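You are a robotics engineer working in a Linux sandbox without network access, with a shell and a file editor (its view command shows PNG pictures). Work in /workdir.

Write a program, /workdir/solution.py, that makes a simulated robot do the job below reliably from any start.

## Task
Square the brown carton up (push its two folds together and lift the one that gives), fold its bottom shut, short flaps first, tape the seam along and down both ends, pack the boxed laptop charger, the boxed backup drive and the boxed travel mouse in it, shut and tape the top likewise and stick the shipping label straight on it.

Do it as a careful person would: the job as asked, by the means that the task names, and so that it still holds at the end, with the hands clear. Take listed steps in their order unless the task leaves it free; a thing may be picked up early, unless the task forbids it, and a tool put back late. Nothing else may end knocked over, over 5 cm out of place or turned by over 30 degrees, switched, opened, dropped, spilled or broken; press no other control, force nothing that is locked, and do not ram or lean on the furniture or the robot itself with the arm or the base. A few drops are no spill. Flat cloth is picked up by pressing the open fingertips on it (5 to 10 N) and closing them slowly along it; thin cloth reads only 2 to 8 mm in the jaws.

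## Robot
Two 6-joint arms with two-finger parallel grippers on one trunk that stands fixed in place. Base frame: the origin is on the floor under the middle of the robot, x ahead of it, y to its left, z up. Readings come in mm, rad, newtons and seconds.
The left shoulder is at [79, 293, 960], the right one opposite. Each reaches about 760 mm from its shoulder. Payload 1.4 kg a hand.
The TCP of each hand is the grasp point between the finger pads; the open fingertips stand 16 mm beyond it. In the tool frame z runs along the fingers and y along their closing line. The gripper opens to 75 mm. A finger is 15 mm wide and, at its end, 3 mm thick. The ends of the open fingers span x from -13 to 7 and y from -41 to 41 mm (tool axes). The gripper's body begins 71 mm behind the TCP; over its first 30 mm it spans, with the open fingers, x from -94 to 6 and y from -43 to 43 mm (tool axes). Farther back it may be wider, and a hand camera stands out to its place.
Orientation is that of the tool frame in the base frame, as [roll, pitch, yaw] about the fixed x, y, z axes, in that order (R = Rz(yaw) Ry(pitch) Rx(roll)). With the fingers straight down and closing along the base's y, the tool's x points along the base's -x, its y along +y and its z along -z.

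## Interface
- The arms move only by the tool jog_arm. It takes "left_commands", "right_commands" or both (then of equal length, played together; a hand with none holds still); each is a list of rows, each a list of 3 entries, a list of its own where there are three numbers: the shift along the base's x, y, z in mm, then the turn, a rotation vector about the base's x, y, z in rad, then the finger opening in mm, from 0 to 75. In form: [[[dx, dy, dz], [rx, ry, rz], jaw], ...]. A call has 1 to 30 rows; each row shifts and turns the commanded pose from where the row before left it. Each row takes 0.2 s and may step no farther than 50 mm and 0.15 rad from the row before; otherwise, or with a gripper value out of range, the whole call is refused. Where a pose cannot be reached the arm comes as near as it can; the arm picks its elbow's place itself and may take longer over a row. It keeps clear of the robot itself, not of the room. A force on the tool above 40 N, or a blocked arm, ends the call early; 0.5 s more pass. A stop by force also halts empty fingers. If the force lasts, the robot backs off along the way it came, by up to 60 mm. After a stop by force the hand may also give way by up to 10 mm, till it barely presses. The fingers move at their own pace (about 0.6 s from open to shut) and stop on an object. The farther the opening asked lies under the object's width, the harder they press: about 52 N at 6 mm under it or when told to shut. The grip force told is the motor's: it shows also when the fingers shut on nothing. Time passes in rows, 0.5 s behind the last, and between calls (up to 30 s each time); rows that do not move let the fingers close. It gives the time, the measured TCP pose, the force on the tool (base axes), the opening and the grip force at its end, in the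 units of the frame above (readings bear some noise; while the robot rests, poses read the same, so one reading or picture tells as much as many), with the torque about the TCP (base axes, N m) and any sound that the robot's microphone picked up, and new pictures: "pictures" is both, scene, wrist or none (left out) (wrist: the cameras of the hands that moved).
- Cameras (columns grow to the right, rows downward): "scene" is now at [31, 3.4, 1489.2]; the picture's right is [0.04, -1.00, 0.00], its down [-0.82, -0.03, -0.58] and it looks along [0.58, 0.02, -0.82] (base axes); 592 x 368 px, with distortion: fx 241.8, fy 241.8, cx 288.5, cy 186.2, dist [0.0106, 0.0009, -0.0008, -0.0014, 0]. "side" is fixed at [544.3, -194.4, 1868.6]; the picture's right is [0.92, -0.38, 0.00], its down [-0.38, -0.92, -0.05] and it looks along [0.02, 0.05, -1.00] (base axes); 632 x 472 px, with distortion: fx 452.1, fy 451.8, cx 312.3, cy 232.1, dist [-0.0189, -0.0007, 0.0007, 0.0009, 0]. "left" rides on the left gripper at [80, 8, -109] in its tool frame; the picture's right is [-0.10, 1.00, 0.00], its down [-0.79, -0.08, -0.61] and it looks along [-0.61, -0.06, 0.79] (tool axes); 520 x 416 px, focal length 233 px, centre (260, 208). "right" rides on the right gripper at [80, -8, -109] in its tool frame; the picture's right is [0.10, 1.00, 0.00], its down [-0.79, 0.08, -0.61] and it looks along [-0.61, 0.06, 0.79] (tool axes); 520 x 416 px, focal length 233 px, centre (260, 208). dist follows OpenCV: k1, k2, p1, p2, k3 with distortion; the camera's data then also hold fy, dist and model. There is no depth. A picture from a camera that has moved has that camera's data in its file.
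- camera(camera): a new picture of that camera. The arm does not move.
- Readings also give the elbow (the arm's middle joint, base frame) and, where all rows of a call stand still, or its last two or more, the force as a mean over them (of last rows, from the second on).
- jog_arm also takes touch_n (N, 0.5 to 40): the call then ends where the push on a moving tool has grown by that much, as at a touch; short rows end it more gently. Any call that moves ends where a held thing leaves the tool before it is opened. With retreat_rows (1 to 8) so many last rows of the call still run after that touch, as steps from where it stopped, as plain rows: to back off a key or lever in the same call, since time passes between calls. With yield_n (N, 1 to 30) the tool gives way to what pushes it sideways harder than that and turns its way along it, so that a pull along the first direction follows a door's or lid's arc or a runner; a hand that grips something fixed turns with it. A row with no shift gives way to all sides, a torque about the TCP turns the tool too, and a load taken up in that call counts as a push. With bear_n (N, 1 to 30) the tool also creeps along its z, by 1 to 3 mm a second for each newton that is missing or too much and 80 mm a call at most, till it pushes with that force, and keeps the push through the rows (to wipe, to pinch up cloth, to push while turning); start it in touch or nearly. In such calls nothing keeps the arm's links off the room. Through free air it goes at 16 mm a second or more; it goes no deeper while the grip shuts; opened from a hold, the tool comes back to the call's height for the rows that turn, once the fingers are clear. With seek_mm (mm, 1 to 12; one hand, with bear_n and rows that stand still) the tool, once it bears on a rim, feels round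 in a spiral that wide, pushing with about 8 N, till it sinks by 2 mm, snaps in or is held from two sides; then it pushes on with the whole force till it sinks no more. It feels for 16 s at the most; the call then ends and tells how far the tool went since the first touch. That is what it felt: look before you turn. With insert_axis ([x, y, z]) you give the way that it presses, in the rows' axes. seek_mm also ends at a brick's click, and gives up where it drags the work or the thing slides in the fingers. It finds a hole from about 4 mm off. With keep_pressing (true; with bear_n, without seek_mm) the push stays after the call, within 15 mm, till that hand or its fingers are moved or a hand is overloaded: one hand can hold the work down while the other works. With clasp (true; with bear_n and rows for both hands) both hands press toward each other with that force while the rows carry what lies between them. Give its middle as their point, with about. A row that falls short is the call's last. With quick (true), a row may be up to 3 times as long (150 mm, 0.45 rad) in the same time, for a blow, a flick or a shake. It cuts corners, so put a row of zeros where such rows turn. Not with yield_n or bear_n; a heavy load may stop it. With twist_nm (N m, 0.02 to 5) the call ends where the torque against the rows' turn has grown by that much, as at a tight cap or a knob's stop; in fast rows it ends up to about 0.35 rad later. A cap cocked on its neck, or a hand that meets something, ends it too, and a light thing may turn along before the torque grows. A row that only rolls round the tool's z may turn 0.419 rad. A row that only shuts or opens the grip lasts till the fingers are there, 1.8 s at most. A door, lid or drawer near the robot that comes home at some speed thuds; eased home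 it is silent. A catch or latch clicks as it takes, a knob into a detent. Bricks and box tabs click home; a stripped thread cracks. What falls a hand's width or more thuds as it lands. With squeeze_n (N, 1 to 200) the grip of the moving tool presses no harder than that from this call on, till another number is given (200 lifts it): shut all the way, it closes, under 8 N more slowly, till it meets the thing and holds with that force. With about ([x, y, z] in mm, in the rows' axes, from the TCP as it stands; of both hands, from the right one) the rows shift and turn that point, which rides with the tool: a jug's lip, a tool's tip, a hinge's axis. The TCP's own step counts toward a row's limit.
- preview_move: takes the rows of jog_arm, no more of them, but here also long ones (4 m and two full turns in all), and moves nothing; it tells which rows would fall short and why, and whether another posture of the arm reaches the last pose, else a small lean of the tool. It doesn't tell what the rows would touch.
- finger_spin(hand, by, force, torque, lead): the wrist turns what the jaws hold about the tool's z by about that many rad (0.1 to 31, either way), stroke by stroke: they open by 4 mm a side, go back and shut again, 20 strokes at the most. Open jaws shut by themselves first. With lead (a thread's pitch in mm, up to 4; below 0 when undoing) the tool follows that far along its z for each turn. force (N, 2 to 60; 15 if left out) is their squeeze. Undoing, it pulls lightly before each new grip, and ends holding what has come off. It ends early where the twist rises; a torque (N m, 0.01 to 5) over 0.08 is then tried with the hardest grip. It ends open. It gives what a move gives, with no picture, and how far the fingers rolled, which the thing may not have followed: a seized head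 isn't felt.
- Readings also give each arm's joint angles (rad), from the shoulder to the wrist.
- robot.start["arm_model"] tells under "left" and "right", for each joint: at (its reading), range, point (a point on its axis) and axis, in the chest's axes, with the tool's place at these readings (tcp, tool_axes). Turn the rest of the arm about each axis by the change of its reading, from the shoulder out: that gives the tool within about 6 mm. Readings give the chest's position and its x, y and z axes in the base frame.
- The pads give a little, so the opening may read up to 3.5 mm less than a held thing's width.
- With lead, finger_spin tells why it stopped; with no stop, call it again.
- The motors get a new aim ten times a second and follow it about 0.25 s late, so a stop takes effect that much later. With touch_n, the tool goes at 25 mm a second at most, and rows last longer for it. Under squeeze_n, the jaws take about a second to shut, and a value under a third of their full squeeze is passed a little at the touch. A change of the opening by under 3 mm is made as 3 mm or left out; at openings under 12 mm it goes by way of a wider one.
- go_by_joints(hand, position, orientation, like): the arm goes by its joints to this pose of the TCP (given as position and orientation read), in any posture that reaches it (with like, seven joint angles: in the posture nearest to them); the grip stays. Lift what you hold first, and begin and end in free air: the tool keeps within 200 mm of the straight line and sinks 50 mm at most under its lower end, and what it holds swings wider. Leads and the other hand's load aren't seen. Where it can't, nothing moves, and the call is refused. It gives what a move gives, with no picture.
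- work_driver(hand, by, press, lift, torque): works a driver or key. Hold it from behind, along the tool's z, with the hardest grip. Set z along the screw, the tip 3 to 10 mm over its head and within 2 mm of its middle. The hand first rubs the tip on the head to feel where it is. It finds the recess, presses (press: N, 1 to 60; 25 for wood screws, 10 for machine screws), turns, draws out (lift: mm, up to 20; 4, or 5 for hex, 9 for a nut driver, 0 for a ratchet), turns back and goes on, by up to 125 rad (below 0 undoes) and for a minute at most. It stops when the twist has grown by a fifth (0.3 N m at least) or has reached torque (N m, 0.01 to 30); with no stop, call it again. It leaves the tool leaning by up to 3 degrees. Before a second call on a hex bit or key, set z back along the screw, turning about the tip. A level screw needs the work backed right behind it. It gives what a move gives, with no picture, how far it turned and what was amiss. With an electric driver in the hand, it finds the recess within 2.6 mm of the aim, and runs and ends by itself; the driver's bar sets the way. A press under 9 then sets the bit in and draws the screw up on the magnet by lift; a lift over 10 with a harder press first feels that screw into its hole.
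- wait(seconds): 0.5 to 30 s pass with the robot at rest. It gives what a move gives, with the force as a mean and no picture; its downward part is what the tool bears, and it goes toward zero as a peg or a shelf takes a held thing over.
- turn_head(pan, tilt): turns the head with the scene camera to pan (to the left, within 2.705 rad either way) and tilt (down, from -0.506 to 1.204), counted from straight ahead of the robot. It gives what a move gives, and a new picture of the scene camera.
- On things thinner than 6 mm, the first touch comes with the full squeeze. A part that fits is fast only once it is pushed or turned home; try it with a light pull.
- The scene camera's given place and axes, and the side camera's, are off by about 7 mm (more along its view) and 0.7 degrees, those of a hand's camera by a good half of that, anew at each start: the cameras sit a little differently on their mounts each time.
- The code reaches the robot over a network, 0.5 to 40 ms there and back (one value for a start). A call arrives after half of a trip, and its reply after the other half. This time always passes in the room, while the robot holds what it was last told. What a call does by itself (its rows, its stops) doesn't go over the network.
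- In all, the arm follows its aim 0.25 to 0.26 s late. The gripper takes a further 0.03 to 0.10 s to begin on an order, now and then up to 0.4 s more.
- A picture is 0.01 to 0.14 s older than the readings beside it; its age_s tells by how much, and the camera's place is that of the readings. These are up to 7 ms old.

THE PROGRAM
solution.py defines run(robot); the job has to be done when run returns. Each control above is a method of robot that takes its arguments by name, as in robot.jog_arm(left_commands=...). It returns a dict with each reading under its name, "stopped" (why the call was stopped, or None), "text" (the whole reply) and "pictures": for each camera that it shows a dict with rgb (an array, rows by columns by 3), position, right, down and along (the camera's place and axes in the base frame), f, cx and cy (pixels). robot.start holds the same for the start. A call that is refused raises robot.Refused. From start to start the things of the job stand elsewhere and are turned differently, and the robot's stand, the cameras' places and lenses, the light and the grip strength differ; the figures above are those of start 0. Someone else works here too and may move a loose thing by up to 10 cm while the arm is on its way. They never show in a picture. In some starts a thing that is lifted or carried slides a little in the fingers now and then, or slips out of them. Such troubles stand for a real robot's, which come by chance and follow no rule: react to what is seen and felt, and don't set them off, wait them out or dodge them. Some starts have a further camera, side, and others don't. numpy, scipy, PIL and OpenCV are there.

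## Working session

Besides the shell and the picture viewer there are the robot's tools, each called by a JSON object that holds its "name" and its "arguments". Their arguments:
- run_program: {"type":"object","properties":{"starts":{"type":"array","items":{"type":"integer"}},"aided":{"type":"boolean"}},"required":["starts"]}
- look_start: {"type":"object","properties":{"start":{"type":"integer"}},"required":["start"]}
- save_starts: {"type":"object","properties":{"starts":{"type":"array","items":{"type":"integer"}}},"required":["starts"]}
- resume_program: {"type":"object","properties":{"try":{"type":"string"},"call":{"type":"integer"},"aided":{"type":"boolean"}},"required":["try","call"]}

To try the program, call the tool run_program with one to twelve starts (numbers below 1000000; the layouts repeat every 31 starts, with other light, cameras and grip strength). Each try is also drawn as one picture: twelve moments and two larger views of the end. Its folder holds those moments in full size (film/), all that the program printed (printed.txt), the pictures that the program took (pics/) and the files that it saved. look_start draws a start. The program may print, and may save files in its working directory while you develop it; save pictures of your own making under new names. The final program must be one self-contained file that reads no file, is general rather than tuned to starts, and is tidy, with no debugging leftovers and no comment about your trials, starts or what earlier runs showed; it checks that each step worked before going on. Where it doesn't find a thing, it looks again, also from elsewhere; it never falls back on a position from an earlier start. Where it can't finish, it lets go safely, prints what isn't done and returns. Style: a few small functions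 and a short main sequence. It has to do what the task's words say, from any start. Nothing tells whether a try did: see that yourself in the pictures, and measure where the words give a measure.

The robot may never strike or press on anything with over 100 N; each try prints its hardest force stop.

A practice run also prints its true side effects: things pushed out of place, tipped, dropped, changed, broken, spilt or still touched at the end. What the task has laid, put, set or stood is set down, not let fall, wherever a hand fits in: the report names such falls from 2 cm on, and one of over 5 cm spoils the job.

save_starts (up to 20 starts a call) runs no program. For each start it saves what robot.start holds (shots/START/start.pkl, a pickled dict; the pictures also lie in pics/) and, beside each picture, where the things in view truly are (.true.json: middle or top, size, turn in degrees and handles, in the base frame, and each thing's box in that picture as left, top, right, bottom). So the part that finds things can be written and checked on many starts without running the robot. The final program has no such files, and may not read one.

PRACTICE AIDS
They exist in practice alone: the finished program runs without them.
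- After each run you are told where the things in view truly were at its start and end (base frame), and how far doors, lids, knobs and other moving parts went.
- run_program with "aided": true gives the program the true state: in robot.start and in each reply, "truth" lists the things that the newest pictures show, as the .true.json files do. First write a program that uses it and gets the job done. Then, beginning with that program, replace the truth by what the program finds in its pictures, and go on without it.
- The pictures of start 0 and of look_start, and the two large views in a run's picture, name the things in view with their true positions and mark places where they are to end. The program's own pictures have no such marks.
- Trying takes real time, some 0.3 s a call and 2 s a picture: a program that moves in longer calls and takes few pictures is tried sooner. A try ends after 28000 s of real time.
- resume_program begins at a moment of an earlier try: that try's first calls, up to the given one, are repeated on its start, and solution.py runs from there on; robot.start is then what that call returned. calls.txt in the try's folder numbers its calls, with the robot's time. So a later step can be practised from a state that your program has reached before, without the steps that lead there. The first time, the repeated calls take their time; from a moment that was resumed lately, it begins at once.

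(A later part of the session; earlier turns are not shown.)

{"name": "run_program", "arguments": {"starts": [0,3,5,17,8,28,13,12,14,25], "aided": true}}

```text
start 0: the program ran to its end; ended at 546 s after 287 calls; force stops 0; side effects: carton back bottom is still touched; carton front bottom is still touched; ct gun is still touched; picture: runs/113_start0/film.png
truly, at the start (base frame, mm): brown carton middle [526.0, -158.0, 742.0], turned -86.0 degrees; boxed laptop charger middle [401.0, 106.0, 757.0], turned 69.0 degrees; brown carton inside top [486.0, -161.0, 818.0], turned -86.0 degrees; boxed backup drive middle [509.0, 51.0, 752.0], turned 73.0 degrees; boxed travel mouse middle [490.0, 237.0, 758.0], turned 179.0 degrees; shipping label middle [607.0, 66.0, 815.0], turned -94.0 degrees; brown carton left bottom flap middle [444.0, -134.0, 748.0], turned to 0.0 degrees (shut 90.0, open 0.0); brown carton front bottom flap middle [442.0, -165.0, 742.0], turned to 0.0 degrees (shut 90.0, open 0.0); brown carton back bottom flap middle [454.0, -314.0, 751.0], turned to 0.0 degrees (shut 90.0, open 0.0); brown carton left wall middle [523.0, -128.0, 748.0], turned to 2.0 degrees (shut 90.0, open 0.0); label feeder middle [633.0, 64.0, 777.0], turned -94.0 degrees; brown carton back wall middle [537.0, -308.0, 751.0], turned to 178.0 degrees (shut 90.0, open 0.0); brown carton left top flap middle [603.0, -122.0, 748.0], turned to 0.0 degrees (shut 90.0, open 0.0); brown carton front top flap middle [609.0, -152.0, 742.0], turned to 0.0 degrees (shut 90.0, open 0.0); brown carton back top flap middle [621.0, -301.0, 751.0], turned to 0.0 degrees (shut 90.0, open 0.0)
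truly, at the end (base frame, mm): brown carton middle [392.0, -217.0, 861.0], turned -62.0 degrees; boxed laptop charger middle [401.0, 106.0, 757.0], turned 69.0 degrees; brown carton inside top [460.0, -181.0, 900.0], turned -62.0 degrees; boxed backup drive middle [509.0, 51.0, 752.0], turned 73.0 degrees; boxed travel mouse middle [490.0, 237.0, 758.0], turned 179.0 degrees; shipping label middle [607.0, 66.0, 815.0], turned -94.0 degrees; brown carton left bottom flap middle [428.0, -121.0, 903.0], turned to 89.2 degrees (shut 90.0, open 0.0); brown carton left wall middle [410.0, -87.0, 860.0], turned to 89.0 degrees (shut 90.0, open 0.0); brown carton front bottom flap middle [425.0, -199.0, 913.0], turned to 80.6 degrees (shut 90.0, open 0.0); red tape gun middle [613.0, -324.0, 991.0], turned 133.0 degrees; brown carton back bottom flap middle [496.0, -164.0, 914.0], turned to 78.4 degrees (shut 90.0, open 0.0); brown carton back wall middle [529.0, -147.0, 860.0], turned to 91.0 degrees (shut 90.0, open 0.0); brown carton right bottom flap middle [493.0, -242.0, 903.0], turned to 89.1 degrees (shut 90.0, open 0.0); brown carton left top flap middle [410.0, -87.0, 781.0], turned to 0.3 degrees (shut 90.0, open 0.0); brown carton front top flap middle [386.0, -220.0, 777.0], turned to -9.4 degrees (shut 90.0, open 0.0); brown carton right wall middle [510.0, -276.0, 861.0], turned to 89.0 degrees (shut 90.0, open 0.0)
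truly, parts that move: brown carton left bottom flap turns from 90 (shut) to 0 (open) degrees: 0 at the start, -0.7 to 92.9 on the way, 89.2 at the end; brown carton front bottom flap turns from 90 (shut) to 0 (open) degrees: 0 at the start, -7.1 to 80.6 on the way, 80.6 at the end; brown carton back bottom flap turns from 90 (shut) to 0 (open) degrees: 0 at the start, -24.7 to 88.1 on the way, 78.4 at the end; brown carton left wall turns from 90 (shut) to 0 (open) degrees: 2 at the start, 2 to 135 on the way, 89 at the end; brown carton back wall turns from 90 (shut) to 0 (open) degrees: 178 at the start, 45 to 178 on the way, 91 at the end; brown carton left top flap turns from 90 (shut) to 0 (open) degrees: 0 at the start, 0 to 0.3 on the way, 0.3 at the end; brown carton front top flap turns from 90 (shut) to 0 (open) degrees: 0 at the start, -9.4 to 1.6 on the way, -9.4 at the end; brown carton back top flap turns from 90 (shut) to 0 (open) degrees: 0 at the start, 0 to 9.1 on the way, 9.1 at the end

start 3: the program ran to its end; ended at 688 s after 385 calls; force stops 0; side effects: none; picture: runs/113_start3/film.png
truly, at the start (base frame, mm): brown carton middle [465.0, -90.0, 742.0], turned -64.0 degrees; boxed laptop charger middle [390.0, 225.0, 757.0], turned -94.0 degrees; brown carton inside top [429.0, -108.0, 818.0], turned -64.0 degrees; boxed backup drive middle [496.0, 177.0, 752.0], turned 17.0 degrees; boxed travel mouse middle [379.0, 362.0, 758.0], turned 103.0 degrees; shipping label middle [614.0, 184.0, 815.0], turned -84.0 degrees; brown carton left bottom flap middle [380.0, -98.0, 748.0], turned to 0.0 degrees (shut 90.0, open 0.0); brown carton front bottom flap middle [390.0, -127.0, 742.0], turned to 0.0 degrees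 (shut 90.0, open 0.0); brown carton left wall middle [452.0, -63.0, 748.0], turned to 2.0 degrees (shut 90.0, open 0.0); label feeder middle [639.0, 187.0, 777.0], turned -84.0 degrees; brown carton back bottom flap middle [456.0, -262.0, 751.0], turned to 0.0 degrees (shut 90.0, open 0.0); brown carton left top flap middle [523.0, -28.0, 748.0], turned to 0.0 degrees (shut 90.0, open 0.0); brown carton front top flap middle [540.0, -53.0, 742.0], turned to 0.0 degrees (shut 90.0, open 0.0); brown carton back wall middle [531.0, -225.0, 751.0], turned to 178.0 degrees (shut 90.0, open 0.0); brown carton back top flap middle [606.0, -188.0, 751.0], turned to 0.0 degrees (shut 90.0, open 0.0)
truly, at the end (base frame, mm): brown carton middle [448.0, -159.0, 895.0], turned -34.0 degrees; boxed laptop charger middle [390.0, 225.0, 757.0], turned -94.0 degrees; boxed backup drive middle [496.0, 177.0, 752.0], turned 17.0 degrees; boxed travel mouse middle [379.0, 362.0, 758.0], turned 103.0 degrees; shipping label middle [614.0, 184.0, 815.0], turned -84.0 degrees; brown carton right wall middle [535.0, -218.0, 818.0], turned to 91.2 degrees (shut 90.0, open 0.0); brown carton left wall middle [358.0, -98.0, 819.0], turned to 91.2 degrees (shut 90.0, open 0.0); brown carton right top flap middle [490.0, -284.0, 819.0], turned to -0.1 degrees (shut 90.0, open 0.0); brown carton left bottom flap middle [413.0, -85.0, 818.0], turned to 89.8 degrees (shut 90.0, open 0.0); brown carton front top flap middle [401.0, -228.0, 895.0], turned to 0.3 degrees (shut 90.0, open 0.0); brown carton left top flap middle [313.0, -164.0, 819.0], turned to 0.3 degrees (shut 90.0, open 0.0); brown carton front bottom flap middle [473.0, -121.0, 857.0], turned to 90.2 degrees (shut 90.0, open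 0.0); brown carton back bottom flap middle [470.0, -119.0, 780.0], turned to 90.2 degrees (shut 90.0, open 0.0); brown carton back wall middle [445.0, -157.0, 742.0], turned to 88.8 degrees (shut 90.0, open 0.0); brown carton back top flap middle [398.0, -227.0, 742.0], turned to 0.8 degrees (shut 90.0, open 0.0); carton leaflet middle [838.0, -135.0, 873.0], turned -99.0 degrees
truly, parts that move: brown carton left bottom flap turns from 90 (shut) to 0 (open) degrees: 0 at the start, 0 to 91.1 on the way, 89.8 at the end; brown carton front bottom flap turns from 90 (shut) to 0 (open) degrees: 0 at the start, -7.4 to 90.3 on the way, 90.2 at the end; brown carton left wall turns from 90 (shut) to 0 (open) degrees: 2 at the start, 2 to 135 on the way, 91.2 at the end; brown carton back bottom flap turns from 90 (shut) to 0 (open) degrees: 0 at the start, -24.7 to 90.3 on the way, 90.2 at the end; brown carton left top flap turns from 90 (shut) to 0 (open) degrees: 0 at the start, 0 to 0.3 on the way, 0.3 at the end; brown carton front top flap turns from 90 (shut) to 0 (open) degrees: 0 at the start, -3 to 3.2 on the way, 0.3 at the end; brown carton back wall turns from 90 (shut) to 0 (open) degrees: 178 at the start, 45 to 178 on the way, 88.8 at the end; brown carton back top flap turns from 90 (shut) to 0 (open) degrees: 0 at the start, 0 to 1.4 on the way, 0.8 at the end

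start 5: the program ran to its end; ended at 426 s after 221 calls; force stops 0; side effects: carton left bottom is still touched; picture: runs/113_start5/film.png
truly, at the start (base frame, mm): boxed laptop charger middle [348.0, 81.0, 757.0], turned 114.0 degrees; brown carton inside top [457.0, -115.0, 818.0], turned -114.0 degrees; boxed backup drive middle [493.0, 98.0, 752.0], turned -91.0 degrees; boxed travel mouse middle [414.0, 276.0, 758.0], turned 77.0 degrees; shipping label middle [592.0, 166.0, 815.0], turned -99.0 degrees; brown carton back bottom flap middle [355.0, -234.0, 751.0], turned to 0.0 degrees (shut 90.0, open 0.0); brown carton front bottom flap middle [417.0, -97.0, 742.0], turned to 0.0 degrees (shut 90.0, open 0.0); brown carton right bottom flap middle [346.0, -263.0, 744.0], turned to -0.0 degrees (shut 90.0, open 0.0); brown carton left bottom flap middle [433.0, -71.0, 748.0], turned to 0.0 degrees (shut 90.0, open 0.0); brown carton back wall middle [432.0, -268.0, 751.0], turned to 178.0 degrees (shut 90.0, open 0.0); brown carton left wall middle [506.0, -104.0, 748.0], turned to 2.0 degrees (shut 90.0, open 0.0); brown carton back top flap middle [508.0, -303.0, 751.0], turned to 0.0 degrees (shut 90.0, open 0.0); brown carton front top flap middle [570.0, -166.0, 742.0], turned to 0.0 degrees (shut 90.0, open 0.0); brown carton left top flap middle [578.0, -137.0, 748.0], turned to 0.0 degrees (shut 90.0, open 0.0); label feeder middle [617.0, 163.0, 777.0], turned -99.0 degrees
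truly, at the end (base frame, mm): brown carton middle [426.0, -278.0, 861.0], turned -52.0 degrees; boxed laptop charger middle [348.0, 81.0, 757.0], turned 114.0 degrees; boxed backup drive middle [493.0, 98.0, 752.0], turned -91.0 degrees; boxed travel mouse middle [414.0, 276.0, 758.0], turned 77.0 degrees; shipping label middle [592.0, 166.0, 815.0], turned -99.0 degrees; brown carton front bottom flap middle [426.0, -277.0, 945.0], turned to 0.6 degrees (shut 90.0, open 0.0); brown carton left bottom flap middle [432.0, -164.0, 941.0], turned to -0.1 degrees (shut 90.0, open 0.0); brown carton left wall middle [432.0, -165.0, 861.0], turned to 73.3 degrees (shut 90.0, open 0.0); brown carton back bottom flap middle [572.0, -219.0, 945.0], turned to -7.0 degrees (shut 90.0, open 0.0); brown carton back wall middle [569.0, -221.0, 861.0], turned to 106.7 degrees (shut 90.0, open 0.0); brown carton right bottom flap middle [557.0, -322.0, 939.0], turned to 20.3 degrees (shut 90.0, open 0.0); brown carton front top flap middle [426.0, -277.0, 778.0], turned to 1.1 degrees (shut 90.0, open 0.0); brown carton left top flap middle [432.0, -165.0, 782.0], turned to 0.0 degrees (shut 90.0, open 0.0); brown carton right wall middle [562.0, -334.0, 861.0], turned to 73.3 degrees (shut 90.0, open 0.0); brown carton back top flap middle [568.0, -222.0, 778.0], turned to 0.3 degrees (shut 90.0, open 0.0); brown carton right top flap middle [562.0, -334.0, 782.0], turned to 0.0 degrees (shut 90.0, open 0.0)
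truly, parts that move: brown carton back bottom flap turns from 90 (shut) to 0 (open) degrees: 0 at the start, -24.9 to 2.9 on the way, -7 at the end; brown carton front bottom flap turns from 90 (shut) to 0 (open) degrees: 0 at the start, -8.1 to 1.6 on the way, 0.6 at the end; brown carton right bottom flap turns from 90 (shut) to 0 (open) degrees: -0 at the start, -0 to 50.9 on the way, 20.3 at the end; brown carton left bottom flap turns from 90 (shut) to 0 (open) degrees: 0 at the start, -0.9 to 3.8 on the way, -0.1 at the end; brown carton back wall turns from 90 (shut) to 0 (open) degrees: 178 at the start, 45 to 178 on the way, 106.7 at the end; brown carton left wall turns from 90 (shut) to 0 (open) degrees: 2 at the start, 2 to 135 on the way, 73.3 at the end; brown carton back top flap turns from 90 (shut) to 0 (open) degrees: 0 at the start, 0 to 1.1 on the way, 0.3 at the end; brown carton front top flap turns from 90 (shut) to 0 (open) degrees: 0 at the start, -4 to 2.7 on the way, 1.1 at the end

start 17: the program ran to its end; ended at 633 s after 356 calls; force stops 0; side effects: none; picture: runs/113_start17/film.png
truly, at the start (base frame, mm): boxed laptop charger middle [420.0, 90.0, 757.0], turned -90.0 degrees; brown carton inside top [460.0, -198.0, 818.0], turned -72.0 degrees; boxed backup drive middle [534.0, 77.0, 752.0], turned -148.0 degrees; boxed travel mouse middle [430.0, 212.0, 758.0], turned -159.0 degrees; shipping label middle [651.0, 66.0, 815.0], turned -92.0 degrees; brown carton left bottom flap middle [412.0, -182.0, 748.0], turned to 0.0 degrees (shut 90.0, open 0.0); brown carton front bottom flap middle [418.0, -212.0, 742.0], turned to 0.0 degrees (shut 90.0, open 0.0); brown carton left wall middle [488.0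, -157.0, 748.0], turned to 2.0 degrees (shut 90.0, open 0.0); brown carton back bottom flap middle [465.0, -354.0, 751.0], turned to 0.0 degrees (shut 90.0, open 0.0); brown carton back wall middle [545.0, -328.0, 751.0], turned to 178.0 degrees (shut 90.0, open 0.0); brown carton left top flap middle [564.0, -132.0, 748.0], turned to 0.0 degrees (shut 90.0, open 0.0); brown carton front top flap middle [577.0, -159.0, 742.0], turned to 0.0 degrees (shut 90.0, open 0.0); brown carton back top flap middle [624.0, -302.0, 751.0], turned to 0.0 degrees (shut 90.0, open 0.0)
truly, at the end (base frame, mm): brown carton middle [452.0, -227.0, 861.0], turned -34.0 degrees; boxed laptop charger middle [420.0, 90.0, 757.0], turned -90.0 degrees; brown carton inside top [495.0, -163.0, 901.0], turned -34.0 degrees; boxed backup drive middle [534.0, 77.0, 752.0], turned -148.0 degrees; boxed travel mouse middle [430.0, 212.0, 758.0], turned -159.0 degrees; shipping label middle [651.0, 66.0, 815.0], turned -92.0 degrees; brown carton left bottom flap middle [439.0, -127.0, 903.0], turned to 90.0 degrees (shut 90.0, open 0.0); brown carton front bottom flap middle [473.0, -195.0, 907.0], turned to 90.2 degrees (shut 90.0, open 0.0); brown carton left wall middle [408.0, -104.0, 861.0], turned to 88.3 degrees (shut 90.0, open 0.0); brown carton back bottom flap middle [520.0, -133.0, 907.0], turned to 90.3 degrees (shut 90.0, open 0.0); brown carton back wall middle [541.0, -101.0, 861.0], turned to 91.7 degrees (shut 90.0, open 0.0); brown carton right bottom flap middle [554.0, -201.0, 903.0], turned to 90.0 degrees (shut 90.0, open 0.0); brown carton left top flap middle [408.0, -104.0, 782.0], turned to 0.0 degrees (shut 90.0, open 0.0); brown carton front top flap middle [452.0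, -227.0, 778.0], turned to 0.3 degrees (shut 90.0, open 0.0); brown carton right wall middle [585.0, -223.0, 861.0], turned to 88.3 degrees (shut 90.0, open 0.0); brown carton back top flap middle [541.0, -102.0, 778.0], turned to 1.3 degrees (shut 90.0, open 0.0)
truly, parts that move: brown carton left bottom flap turns from 90 (shut) to 0 (open) degrees: 0 at the start, 0 to 90 on the way, 90 at the end; brown carton front bottom flap turns from 90 (shut) to 0 (open) degrees: 0 at the start, -8.5 to 90.3 on the way, 90.2 at the end; brown carton left wall turns from 90 (shut) to 0 (open) degrees: 2 at the start, 2 to 135 on the way, 88.3 at the end; brown carton back bottom flap turns from 90 (shut) to 0 (open) degrees: 0 at the start, -24.7 to 90.3 on the way, 90.3 at the end; brown carton back wall turns from 90 (shut) to 0 (open) degrees: 178 at the start, 45 to 178 on the way, 91.7 at the end; brown carton left top flap turns from 90 (shut) to 0 (open) degrees: 0 at the start, 0 to 0 on the way, 0 at the end; brown carton front top flap turns from 90 (shut) to 0 (open) degrees: 0 at the start, -4.2 to 4.2 on the way, 0.3 at the end; brown carton back top flap turns from 90 (shut) to 0 (open) degrees: 0 at the start, 0 to 5.1 on the way, 1.3 at the end

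start 8: the program ran to its end; ended at 1160 s after 680 calls; force stops 0; side effects: carton back top is still touched; carton front top is still touched; ct gun is still touched; picture: runs/113_start8/film.png
truly, at the start (base frame, mm): boxed laptop charger middle [416.0, 116.0, 757.0], turned -70.0 degrees; brown carton inside top [428.0, -145.0, 818.0], turned -101.0 degrees; boxed backup drive middle [539.0, 38.0, 752.0], turned 152.0 degrees; boxed travel mouse middle [456.0, 250.0, 758.0], turned -77.0 degrees; shipping label middle [672.0, 68.0, 815.0], turned -84.0 degrees; brown carton back bottom flap middle [355.0, -283.0, 751.0], turned to 0.0 degrees (shut 90.0, open 0.0); brown carton front bottom flap middle [385.0, -136.0, 742.0], turned to 0.0 degrees (shut 90.0, open 0.0); brown carton left bottom flap middle [395.0, -107.0, 748.0], turned to 0.0 degrees (shut 90.0, open 0.0); brown carton back wall middle [437.0, -300.0, 751.0], turned to 178.0 degrees (shut 90.0, open 0.0); brown carton left wall middle [473.0, -123.0, 748.0], turned to 2.0 degrees (shut 90.0, open 0.0); brown carton back top flap middle [520.0, -316.0, 751.0], turned to 0.0 degrees (shut 90.0, open 0.0); brown carton front top flap middle [549.0, -169.0, 742.0], turned to 0.0 degrees (shut 90.0, open 0.0); brown carton left top flap middle [551.0, -139.0, 748.0], turned to 0.0 degrees (shut 90.0, open 0.0)
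truly, at the end (base frame, mm): brown carton middle [518.0, -123.0, 787.0], turned -51.0 degrees; shipping label middle [672.0, 68.0, 815.0], turned -84.0 degrees; brown carton left top flap middle [419.0, -120.0, 829.0], turned to 90.0 degrees (shut 90.0, open 0.0); brown carton left wall middle [393.0, -91.0, 787.0], turned to 87.5 degrees (shut 90.0, open 0.0); brown carton front top flap middle [489.0, -147.0, 833.0], turned to 90.3 degrees (shut 90.0, open 0.0); brown carton back top flap middle [433.0, -201.0, 833.0], turned to 90.3 degrees (shut 90.0, open 0.0); red tape gun middle [585.0, -325.0, 952.0], turned 129.0 degrees; brown carton back wall middle [404.0, -225.0, 787.0], turned to 92.5 degrees (shut 90.0, open 0.0); brown carton right top flap middle [503.0, -228.0, 829.0], turned to 90.0 degrees (shut 90.0, open 0.0); brown carton right wall middle [529.0, -257.0, 787.0], turned to 87.5 degrees (shut 90.0, open 0.0); label feeder middle [698.0, 71.0, 777.0], turned -84.0 degrees; carton leaflet middle [922.0, -175.0, 873.0], turned -97.0 degrees
truly, parts that move: brown carton back bottom flap turns from 90 (shut) to 0 (open) degrees: 0 at the start, -23.8 to 90.3 on the way, 90 at the end; brown carton front bottom flap turns from 90 (shut) to 0 (open) degrees: 0 at the start, -8 to 90.3 on the way, 90 at the end; brown carton left bottom flap turns from 90 (shut) to 0 (open) degrees: 0 at the start, -0.5 to 94.5 on the way, 89.7 at the end; brown carton back wall turns from 90 (shut) to 0 (open) degrees: 178 at the start, 45 to 178 on the way, 92.5 at the end; brown carton left wall turns from 90 (shut) to 0 (open) degrees: 2 at the start, 2 to 135 on the way, 87.5 at the end; brown carton back top flap turns from 90 (shut) to 0 (open) degrees: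 0 at the start, -8.2 to 90.3 on the way, 90.3 at the end; brown carton front top flap turns from 90 (shut) to 0 (open) degrees: 0 at the start, -27.1 to 90.3 on the way, 90.3 at the end; brown carton left top flap turns from 90 (shut) to 0 (open) degrees: 0 at the start, -0.9 to 90.4 on the way, 90 at the end

start 28: the program ran to its end; ended at 1454 s after 882 calls; force stops 0; side effects: none; picture: runs/113_start28/film.png
truly, at the start (base frame, mm): brown carton middle [450.0, -103.0, 742.0], turned 5.0 degrees; boxed laptop charger middle [358.0, 155.0, 757.0], turned 96.0 degrees; brown carton inside top [454.0, -142.0, 818.0], turned 5.0 degrees; boxed backup drive middle [485.0, 177.0, 752.0], turned 33.0 degrees; boxed travel mouse middle [436.0, 341.0, 758.0], turned 125.0 degrees; shipping label middle [605.0, 185.0, 815.0], turned -77.0 degrees; brown carton left wall middle [420.0, -106.0, 748.0], turned to 2.0 degrees (shut 90.0, open 0.0); brown carton left bottom flap middle [428.0, -185.0, 748.0], turned to 0.0 degrees (shut 90.0, open 0.0); brown carton left top flap middle [413.0, -26.0, 748.0], turned to 0.0 degrees (shut 90.0, open 0.0); brown carton front bottom flap middle [458.0, -186.0, 742.0], turned to 0.0 degrees (shut 90.0, open 0.0); brown carton front top flap middle [443.0, -19.0, 742.0], turned to 0.0 degrees (shut 90.0, open 0.0); label feeder middle [630.0, 190.0, 777.0], turned -77.0 degrees; brown carton back top flap middle [592.0, -6.0, 751.0], turned to 0.0 degrees (shut 90.0, open 0.0); brown carton back wall middle [600.0, -89.0, 751.0], turned to 178.0 degrees (shut 90.0, open 0.0); brown carton back bottom flap middle [607.0, -173.0, 751.0], turned to 0.0 degrees (shut 90.0, open 0.0)
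truly, at the end (base frame, mm): brown carton middle [522.0, -119.0, 787.0], turned -51.0 degrees; shipping label middle [450.0, -179.0, 835.0], turned -141.0 degrees
truly, parts that move: brown carton left wall turns from 90 (shut) to 0 (open) degrees: 2 at the start, 2 to 135 on the way, 87.6 at the end; brown carton left bottom flap turns from 90 (shut) to 0 (open) degrees: 0 at the start, 0 to 94.5 on the way, 89.7 at the end; brown carton left top flap turns from 90 (shut) to 0 (open) degrees: 0 at the start, 0 to 94.3 on the way, 89.8 at the end; brown carton front bottom flap turns from 90 (shut) to 0 (open) degrees: 0 at the start, -15.4 to 90.3 on the way, 90 at the end; brown carton front top flap turns from 90 (shut) to 0 (open) degrees: 0 at the start, -26.9 to 90.3 on the way, 90.1 at the end; brown carton back top flap turns from 90 (shut) to 0 (open) degrees: 0 at the start, -8.6 to 90.3 on the way, 90.1 at the end; brown carton back wall turns from 90 (shut) to 0 (open) degrees: 178 at the start, 45 to 178 on the way, 92.4 at the end; brown carton back bottom flap turns from 90 (shut) to 0 (open) degrees: 0 at the start, -22.5 to 90.3 on the way, 90 at the end

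start 13: the program ran to its end; ended at 1128 s after 677 calls; force stops 0; side effects: carton back top is still touched; carton front top is still touched; ct gun is still touched; picture: runs/113_start13/film.png
truly, at the start (base frame, mm): boxed laptop charger middle [324.0, 47.0, 757.0], turned -87.0 degrees; brown carton inside top [420.0, -121.0, 818.0], turned -131.0 degrees; boxed backup drive middle [408.0, 85.0, 752.0], turned -102.0 degrees; boxed travel mouse middle [334.0, 256.0, 758.0], turned -113.0 degrees; shipping label middle [535.0, 115.0, 815.0], turned -72.0 degrees; brown carton back bottom flap middle [288.0, -204.0, 751.0], turned to 0.0 degrees (shut 90.0, open 0.0); brown carton front bottom flap middle [387.0, -92.0, 742.0], turned to 0.0 degrees (shut 90.0, open 0.0); brown carton left bottom flap middle [410.0, -72.0, 748.0], turned to 0.0 degrees (shut 90.0, open 0.0); brown carton right bottom flap middle [271.0, -230.0, 744.0], turned to -0.0 degrees (shut 90.0, open 0.0); brown carton back wall middle [351.0, -260.0, 751.0], turned to 178.0 degrees (shut 90.0, open 0.0); brown carton left wall middle [470.0, -125.0, 748.0], turned to 2.0 degrees (shut 90.0, open 0.0); brown carton back top flap middle [414.0, -315.0, 751.0], turned to 0.0 degrees (shut 90.0, open 0.0); label feeder middle [560.0, 123.0, 777.0], turned -72.0 degrees; brown carton front top flap middle [513.0, -203.0, 742.0], turned to 0.0 degrees (shut 90.0, open 0.0); brown carton left top flap middle [530.0, -177.0, 748.0], turned to 0.0 degrees (shut 90.0, open 0.0)
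truly, at the end (base frame, mm): brown carton middle [523.0, -128.0, 787.0], turned -52.0 degrees; shipping label middle [535.0, 115.0, 815.0], turned -72.0 degrees; brown carton left top flap middle [423.0, -123.0, 829.0], turned to 90.0 degrees (shut 90.0, open 0.0); brown carton left wall middle [399.0, -94.0, 787.0], turned to 87.4 degrees (shut 90.0, open 0.0); brown carton front top flap middle [493.0, -152.0, 834.0], turned to 87.9 degrees (shut 90.0, open 0.0); brown carton back top flap middle [436.0, -205.0, 833.0], turned to 90.3 degrees (shut 90.0, open 0.0); red tape gun middle [587.0, -341.0, 960.0], turned 125.0 degrees; brown carton back wall middle [406.0, -228.0, 787.0], turned to 92.6 degrees (shut 90.0, open 0.0); brown carton right top flap middle [506.0, -233.0, 829.0], turned to 90.0 degrees (shut 90.0, open 0.0); brown carton right wall middle [530.0, -262.0, 787.0], turned to 87.4 degrees (shut 90.0, open 0.0); label feeder middle [560.0, 123.0, 777.0], turned -72.0 degrees; carton leaflet middle [837.0, -187.0, 873.0], turned -98.0 degrees
truly, parts that move: brown carton back bottom flap turns from 90 (shut) to 0 (open) degrees: 0 at the start, -24.2 to 90.3 on the way, 90 at the end; brown carton front bottom flap turns from 90 (shut) to 0 (open) degrees: 0 at the start, -7.7 to 90.3 on the way, 90 at the end; brown carton left bottom flap turns from 90 (shut) to 0 (open) degrees: 0 at the start, 0 to 93.5 on the way, 89.7 at the end; brown carton right bottom flap turns from 90 (shut) to 0 (open) degrees: -0 at the start, -0.1 to 94 on the way, 89.7 at the end; brown carton back wall turns from 90 (shut) to 0 (open) degrees: 178 at the start, 45 to 178 on the way, 92.6 at the end; brown carton left wall turns from 90 (shut) to 0 (open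) degrees: 2 at the start, 2 to 135 on the way, 87.4 at the end; brown carton back top flap turns from 90 (shut) to 0 (open) degrees: 0 at the start, -8.7 to 90.3 on the way, 90.3 at the end; brown carton front top flap turns from 90 (shut) to 0 (open) degrees: 0 at the start, -25.3 to 90 on the way, 87.9 at the end

start 12: the program ran to its end; ended at 430 s after 241 calls; force stops 1, the hardest at 40 N; side effects: carton front bottom is still touched; carton back bottom is still touched; picture: runs/113_start12/film.png
truly, at the start (base frame, mm): brown carton middle [476.0, -158.0, 742.0], turned -77.0 degrees; boxed laptop charger middle [404.0, 138.0, 757.0], turned -96.0 degrees; brown carton inside top [437.0, -167.0, 818.0], turned -77.0 degrees; boxed backup drive middle [529.0, 126.0, 752.0], turned 94.0 degrees; boxed travel mouse middle [494.0, 333.0, 758.0], turned 24.0 degrees; shipping label middle [664.0, 144.0, 815.0], turned -99.0 degrees; brown carton left bottom flap middle [391.0, -146.0, 748.0], turned to 0.0 degrees (shut 90.0, open 0.0); brown carton front bottom flap middle [394.0, -176.0, 742.0], turned to 0.0 degrees (shut 90.0, open 0.0); brown carton left wall middle [469.0, -129.0, 748.0], turned to 2.0 degrees (shut 90.0, open 0.0); brown carton back bottom flap middle [427.0, -323.0, 751.0], turned to 0.0 degrees (shut 90.0, open 0.0); brown carton back wall middle [509.0, -304.0, 751.0], turned to 178.0 degrees (shut 90.0, open 0.0); brown carton left top flap middle [547.0, -111.0, 748.0], turned to 0.0 degrees (shut 90.0, open 0.0); brown carton front top flap middle [558.0, -140.0, 742.0], turned to 0.0 degrees (shut 90.0, open 0.0); brown carton back top flap middle [591.0, -286.0, 751.0], turned to 0.0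 degrees (shut 90.0, open 0.0); label feeder middle [689.0, 140.0, 777.0], turned -99.0 degrees; red tape gun middle [515.0, -484.0, 769.0], turned -5.0 degrees
truly, at the end (base frame, mm): brown carton middle [358.0, -229.0, 861.0], turned -67.0 degrees; boxed laptop charger middle [404.0, 138.0, 757.0], turned -96.0 degrees; brown carton inside top [428.0, -199.0, 901.0], turned -67.0 degrees; boxed backup drive middle [529.0, 126.0, 752.0], turned 94.0 degrees; boxed travel mouse middle [494.0, 333.0, 758.0], turned 24.0 degrees; shipping label middle [664.0, 144.0, 815.0], turned -99.0 degrees; brown carton back bottom flap middle [473.0, -180.0, 933.0], turned to 46.6 degrees (shut 90.0, open 0.0); brown carton left bottom flap middle [401.0, -136.0, 906.0], turned to 86.5 degrees (shut 90.0, open 0.0); brown carton back wall middle [499.0, -169.0, 861.0], turned to 90.2 degrees (shut 90.0, open 0.0); brown carton front bottom flap middle [378.0, -220.0, 939.0], turned to 34.6 degrees (shut 90.0, open 0.0); brown carton left wall middle [386.0, -100.0, 861.0], turned to 89.8 degrees (shut 90.0, open 0.0); brown carton right bottom flap middle [455.0, -262.0, 905.0], turned to 86.7 degrees (shut 90.0, open 0.0); brown carton back top flap middle [499.0, -169.0, 778.0], turned to -0.2 degrees (shut 90.0, open 0.0); brown carton left top flap middle [386.0, -100.0, 782.0], turned to 0.0 degrees (shut 90.0, open 0.0); brown carton right top flap middle [470.0, -297.0, 782.0], turned to -0.1 degrees (shut 90.0, open 0.0); brown carton front top flap middle [358.0, -228.0, 778.0], turned to 1.0 degrees (shut 90.0, open 0.0)
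truly, parts that move: brown carton left bottom flap turns from 90 (shut) to 0 (open) degrees: 0 at the start, 0 to 89.4 on the way, 86.5 at the end; brown carton front bottom flap turns from 90 (shut) to 0 (open) degrees: 0 at the start, -6.8 to 36.3 on the way, 34.6 at the end; brown carton left wall turns from 90 (shut) to 0 (open) degrees: 2 at the start, 2 to 135 on the way, 89.8 at the end; brown carton back bottom flap turns from 90 (shut) to 0 (open) degrees: 0 at the start, -24 to 87.5 on the way, 46.6 at the end; brown carton back wall turns from 90 (shut) to 0 (open) degrees: 178 at the start, 45 to 178 on the way, 90.2 at the end; brown carton left top flap turns from 90 (shut) to 0 (open) degrees: 0 at the start, 0 to 0 on the way, 0 at the end; brown carton front top flap turns from 90 (shut) to 0 (open) degrees: 0 at the start, -2.9 to 3.6 on the way, 1 at the end; brown carton back top flap turns from 90 (shut) to 0 (open) degrees: 0 at the start, -0.2 to 1.9 on the way, -0.2 at the end

start 14: the program ran to its end; ended at 619 s after 359 calls; force stops 0; side effects: none; picture: runs/113_start14/film.png
truly, at the start (base frame, mm): brown carton middle [484.0, -190.0, 742.0], turned -74.0 degrees; boxed laptop charger middle [393.0, 28.0, 757.0], turned 89.0 degrees; brown carton inside top [446.0, -200.0, 818.0], turned -74.0 degrees; boxed backup drive middle [477.0, 105.0, 752.0], turned -92.0 degrees; boxed travel mouse middle [433.0, 233.0, 758.0], turned -145.0 degrees; shipping label middle [626.0, 91.0, 815.0], turned -52.0 degrees; brown carton left bottom flap middle [399.0, -182.0, 748.0], turned to 0.0 degrees (shut 90.0, open 0.0); brown carton front bottom flap middle [404.0, -212.0, 742.0], turned to 0.0 degrees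 (shut 90.0, open 0.0); brown carton left wall middle [476.0, -161.0, 748.0], turned to 2.0 degrees (shut 90.0, open 0.0); brown carton back bottom flap middle [444.0, -357.0, 751.0], turned to 0.0 degrees (shut 90.0, open 0.0); brown carton left top flap middle [553.0, -139.0, 748.0], turned to 0.0 degrees (shut 90.0, open 0.0); brown carton front top flap middle [565.0, -167.0, 742.0], turned to 0.0 degrees (shut 90.0, open 0.0); brown carton back wall middle [525.0, -334.0, 751.0], turned to 178.0 degrees (shut 90.0, open 0.0); brown carton back top flap middle [606.0, -311.0, 751.0], turned to 0.0 degrees (shut 90.0, open 0.0); label feeder middle [647.0, 107.0, 777.0], turned -52.0 degrees
truly, at the end (base frame, mm): brown carton middle [491.0, -210.0, 861.0], turned -18.0 degrees; boxed laptop charger middle [393.0, 33.0, 757.0], turned 90.0 degrees; brown carton inside top [515.0, -137.0, 901.0], turned -18.0 degrees; boxed backup drive middle [477.0, 105.0, 752.0], turned -92.0 degrees; boxed travel mouse middle [433.0, 233.0, 758.0], turned -145.0 degrees; shipping label middle [626.0, 91.0, 815.0], turned -52.0 degrees; brown carton left wall middle [416.0, -105.0, 861.0], turned to 87.5 degrees (shut 90.0, open 0.0); brown carton left bottom flap middle [452.0, -118.0, 903.0], turned to 90.0 degrees (shut 90.0, open 0.0); brown carton left top flap middle [416.0, -105.0, 782.0], turned to -0.0 degrees (shut 90.0, open 0.0); brown carton front top flap middle [491.0, -209.0, 778.0], turned to 0.6 degrees (shut 90.0, open 0.0); brown carton front bottom flap middle [503.0, -173.0, 907.0], turned to 90.2 degrees (shut 90.0, open 0.0); brown carton right bottom flap middle [584.0, -157.0, 903.0], turned to 90.0 degrees (shut 90.0, open 0.0); brown carton right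 wall middle [620.0, -170.0, 861.0], turned to 87.5 degrees (shut 90.0, open 0.0); brown carton back bottom flap middle [533.0, -102.0, 907.0], turned to 90.3 degrees (shut 90.0, open 0.0); brown carton right top flap middle [620.0, -171.0, 782.0], turned to -0.1 degrees (shut 90.0, open 0.0); brown carton back wall middle [544.0, -65.0, 861.0], turned to 92.5 degrees (shut 90.0, open 0.0)
truly, parts that move: brown carton left bottom flap turns from 90 (shut) to 0 (open) degrees: 0 at the start, -1 to 91.7 on the way, 90 at the end; brown carton front bottom flap turns from 90 (shut) to 0 (open) degrees: 0 at the start, -7.1 to 90.3 on the way, 90.2 at the end; brown carton left wall turns from 90 (shut) to 0 (open) degrees: 2 at the start, 2 to 135 on the way, 87.5 at the end; brown carton back bottom flap turns from 90 (shut) to 0 (open) degrees: 0 at the start, -23.4 to 90.3 on the way, 90.3 at the end; brown carton left top flap turns from 90 (shut) to 0 (open) degrees: 0 at the start, 0 to 0 on the way, -0 at the end; brown carton front top flap turns from 90 (shut) to 0 (open) degrees: 0 at the start, -2.8 to 5.2 on the way, 0.6 at the end; brown carton back wall turns from 90 (shut) to 0 (open) degrees: 178 at the start, 45 to 178 on the way, 92.5 at the end; brown carton back top flap turns from 90 (shut) to 0 (open) degrees: 0 at the start, 0 to 7.5 on the way, 1.1 at the end

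start 25: the program ran to its end; ended at 532 s after 291 calls; force stops 0; side effects: carton back bottom is still touched; carton front bottom is still touched; ct gun is still touched; picture: runs/113_start25/film.png
truly, at the start (base frame, mm): boxed laptop charger middle [453.0, 49.0, 757.0], turned -1.0 degrees; brown carton inside top [529.0, -184.0, 818.0], turned -115.0 degrees; boxed backup drive middle [630.0, 90.0, 752.0], turned -29.0 degrees; boxed travel mouse middle [487.0, 214.0, 758.0], turned -118.0 degrees; shipping label middle [753.0, 65.0, 815.0], turned -94.0 degrees; brown carton front bottom flap middle [489.0, -166.0, 742.0], turned to 0.0 degrees (shut 90.0, open 0.0); brown carton left bottom flap middle [505.0, -140.0, 748.0], turned to 0.0 degrees (shut 90.0, open 0.0); brown carton back bottom flap middle [426.0, -302.0, 751.0], turned to 0.0 degrees (shut 90.0, open 0.0); brown carton right bottom flap middle [417.0, -331.0, 744.0], turned to -0.0 degrees (shut 90.0, open 0.0); brown carton left wall middle [578.0, -174.0, 748.0], turned to 2.0 degrees (shut 90.0, open 0.0); brown carton back wall middle [502.0, -337.0, 751.0], turned to 178.0 degrees (shut 90.0, open 0.0); brown carton left top flap middle [650.0, -207.0, 748.0], turned to 0.0 degrees (shut 90.0, open 0.0); brown carton front top flap middle [641.0, -236.0, 742.0], turned to 0.0 degrees (shut 90.0, open 0.0); brown carton back top flap middle [578.0, -372.0, 751.0], turned to 0.0 degrees (shut 90.0, open 0.0)
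truly, at the end (base frame, mm): brown carton middle [372.0, -219.0, 861.0], turned -60.0 degrees; boxed laptop charger middle [453.0, 49.0, 757.0], turned -1.0 degrees; brown carton inside top [436.0, -180.0, 903.0], turned -60.0 degrees; boxed backup drive middle [630.0, 90.0, 752.0], turned -29.0 degrees; boxed travel mouse middle [487.0, 214.0, 758.0], turned -118.0 degrees; shipping label middle [753.0, 65.0, 815.0], turned -94.0 degrees; brown carton left bottom flap middle [402.0, -122.0, 902.0], turned to 90.0 degrees (shut 90.0, open 0.0); brown carton back bottom flap middle [471.0, -162.0, 910.0], turned to 89.9 degrees (shut 90.0, open 0.0); brown carton left wall middle [385.0, -89.0, 859.0], turned to 89.0 degrees (shut 90.0, open 0.0); brown carton front bottom flap middle [403.0, -199.0, 908.0], turned to 90.3 degrees (shut 90.0, open 0.0); red tape gun middle [536.0, -356.0, 1025.0], turned 123.0 degrees; brown carton back wall middle [506.0, -144.0, 866.0], turned to 91.0 degrees (shut 90.0, open 0.0); brown carton right bottom flap middle [472.0, -240.0, 908.0], turned to 90.0 degrees (shut 90.0, open 0.0); brown carton left top flap middle [390.0, -92.0, 779.0], turned to 1.5 degrees (shut 90.0, open 0.0); brown carton right wall middle [492.0, -274.0, 868.0], turned to 89.0 degrees (shut 90.0, open 0.0); brown carton front top flap middle [377.0, -221.0, 777.0], turned to 1.9 degrees (shut 90.0, open 0.0)
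truly, parts that move: brown carton front bottom flap turns from 90 (shut) to 0 (open) degrees: 0 at the start, -6.9 to 90.3 on the way, 90.3 at the end; brown carton left bottom flap turns from 90 (shut) to 0 (open) degrees: 0 at the start, -0.3 to 93.9 on the way, 90 at the end; brown carton back bottom flap turns from 90 (shut) to 0 (open) degrees: 0 at the start, -25 to 90.3 on the way, 89.9 at the end; brown carton right bottom flap turns from 90 (shut) to 0 (open) degrees: -0 at the start, -0 to 93.9 on the way, 90 at the end; brown carton left wall turns from 90 (shut) to 0 (open) degrees: 2 at the start, 2 to 135 on the way, 89 at the end; brown carton back wall turns from 90 (shut) to 0 (open) degrees: 178 at the start, 45 to 178 on the way, 91 at the end; brown carton left top flap turns from 90 (shut) to 0 (open) degrees: 0 at the start, 0 to 3.9 on the way, 1.5 at the end; brown carton front top flap turns from 90 (shut) to 0 (open) degrees: 0 at the start, -2.7 to 4.3 on the way, 1.9 at the end
```

```bash
cd /workdir; for d in runs/113_*; do echo $(basename $d) $(grep -E "dwell|> (forked|up|over|let go|done 1 |done 2)" $d/log.txt | sed -E 's/.*> ([a-z 0-9]+) \[.*tilt ([0-9]+).*lw=([0-9.]+).*/\1 \3(\2);/') ; done; tools/sm 113 "FAILED|RETRY|TROUBLE|ANCHOR" 200
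```

```text
113_start0 forked 14.0(0); up 94.2(1); over 135.0(0); # dwell 30 let go 92.7(0); done 1 92.7(0); done 2 83.4(90);
113_start12 forked 12.6(0); up 94.6(1); over 135.0(0); # dwell 0.5 let go 81.8(0); done 1 81.8(0); done 2 71.2(90);
113_start13 forked 15.5(0); up 96.9(1); over 135.0(0); # dwell 0.5 let go 81.9(0); done 1 81.9(0); done 2 71.1(90);
113_start14 forked 10.3(0); up 95.2(1); over 135.0(0); # dwell 8 let go 91.7(0); done 1 91.7(0); done 2 83.4(90);
113_start17 forked 11.2(0); up 94.7(1); over 135.0(0); # dwell 30 let go 92.7(0); done 1 92.7(0); done 2 81.0(90);
113_start25 forked 12.0(0); up 93.2(1); over 135.0(0); # dwell 30 let go 92.7(0); done 1 92.7(0); done 2 85.7(90);
113_start28 forked 13.7(0); up 94.4(1); over 135.0(0); # dwell 8 let go 91.8(0); done 1 91.8(0); done 2 74.6(90);
113_start3 forked 11.3(0); up 95.8(1); over 135.0(0); # dwell 30 let go 92.6(0); done 1 92.6(0); done 2 75.6(90);
113_start5 forked 13.4(0); up 96.4(1); over 135.0(0); # dwell 30 let go 92.7(0); done 1 92.7(0); done 2 85.6(90);
113_start8 forked 11.6(0); up 95.1(1); over 135.0(0); # dwell 8 let go 91.7(0); done 1 91.7(0); done 2 80.6(90);
== 113_start0 4 fold the long bottom flaps call 268 t 511.6
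FAILED Trouble('the roller has left its track') [('steps', 139), ('tape_seam', 1724), ('to', 1671)]
== 113_start12 3 fold the short bottom flaps call 201 t 371.3
 TROUBLE stopped in row 1 (right hand): the force on the tool passed its limit at 40 N (the readings are from [] [array([374, -150, 950])]
FAILED Trouble('stopped in row 1 (right hand): the force on the tool passed its limit at 40 N (the readings are from after the stop); the commanded pose is n [('steps', 139), ('shut_long_flaps', 1607)
== 113_start13 9 fold the long top flaps call 646 t 1084.1
FAILED Trouble('the roller has left its track') [('steps', 139), ('tape_seam', 1732), ('lay', 1677), ('to', 1671)]
== 113_start14 5 tape the bottom call 348 t 596.6
 # ANCHOR right [33.5 -9. 6.1]
 # ANCHOR right [29. 7.4 10.5]
FAILED Trouble('the carton has slipped from the fingertips') [('steps', 139), ('turn_over', 1809), ('roll_over', 1793)]
== 113_start17 5 tape the bottom call 355 t 632.7
FAILED Trouble('the right hand finds no room') [('steps', 139), ('turn_over', 1809), ('roll_over', 1778), ('choose', 851)]
== 113_start25 4 fold the long bottom flaps call 259 t 486.1
FAILED Trouble('the roller has left its track') [('steps', 139), ('tape_seam', 1732), ('lay', 1677), ('to', 1671)]
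== 113_start28 12 put the tape gun back call 882 t 1454.3
 # ANCHOR right [-5.9 -3.9 -14.8]
== 113_start3 5 tape the bottom call 364 t 659.1
FAILED Trouble('the carton has slipped from the fingertips') [('steps', 139), ('turn_over', 1809), ('roll_over', 1793)]
== 113_start5 3 fold the short bottom flaps call 214 t 417.7
 # RETRY press 0 [-8.5 13.6 -19.9]
FAILED Trouble('the flap is not in the fingers') [('steps', 139), ('shut_long_flaps', 1592), ('crease_far_flap', 1576), ('pinch_flap', 1452)]
== 113_start8 9 fold the long top flaps call 647 t 1112.0
 # ANCHOR right [19.8 8.4 9. ]
 # ANCHOR right [20.3 -2.1 1. ]
FAILED Trouble('the roller has left its track') [('steps', 139), ('tape_seam', 1732), ('lay', 1677), ('to', 1671)]
```

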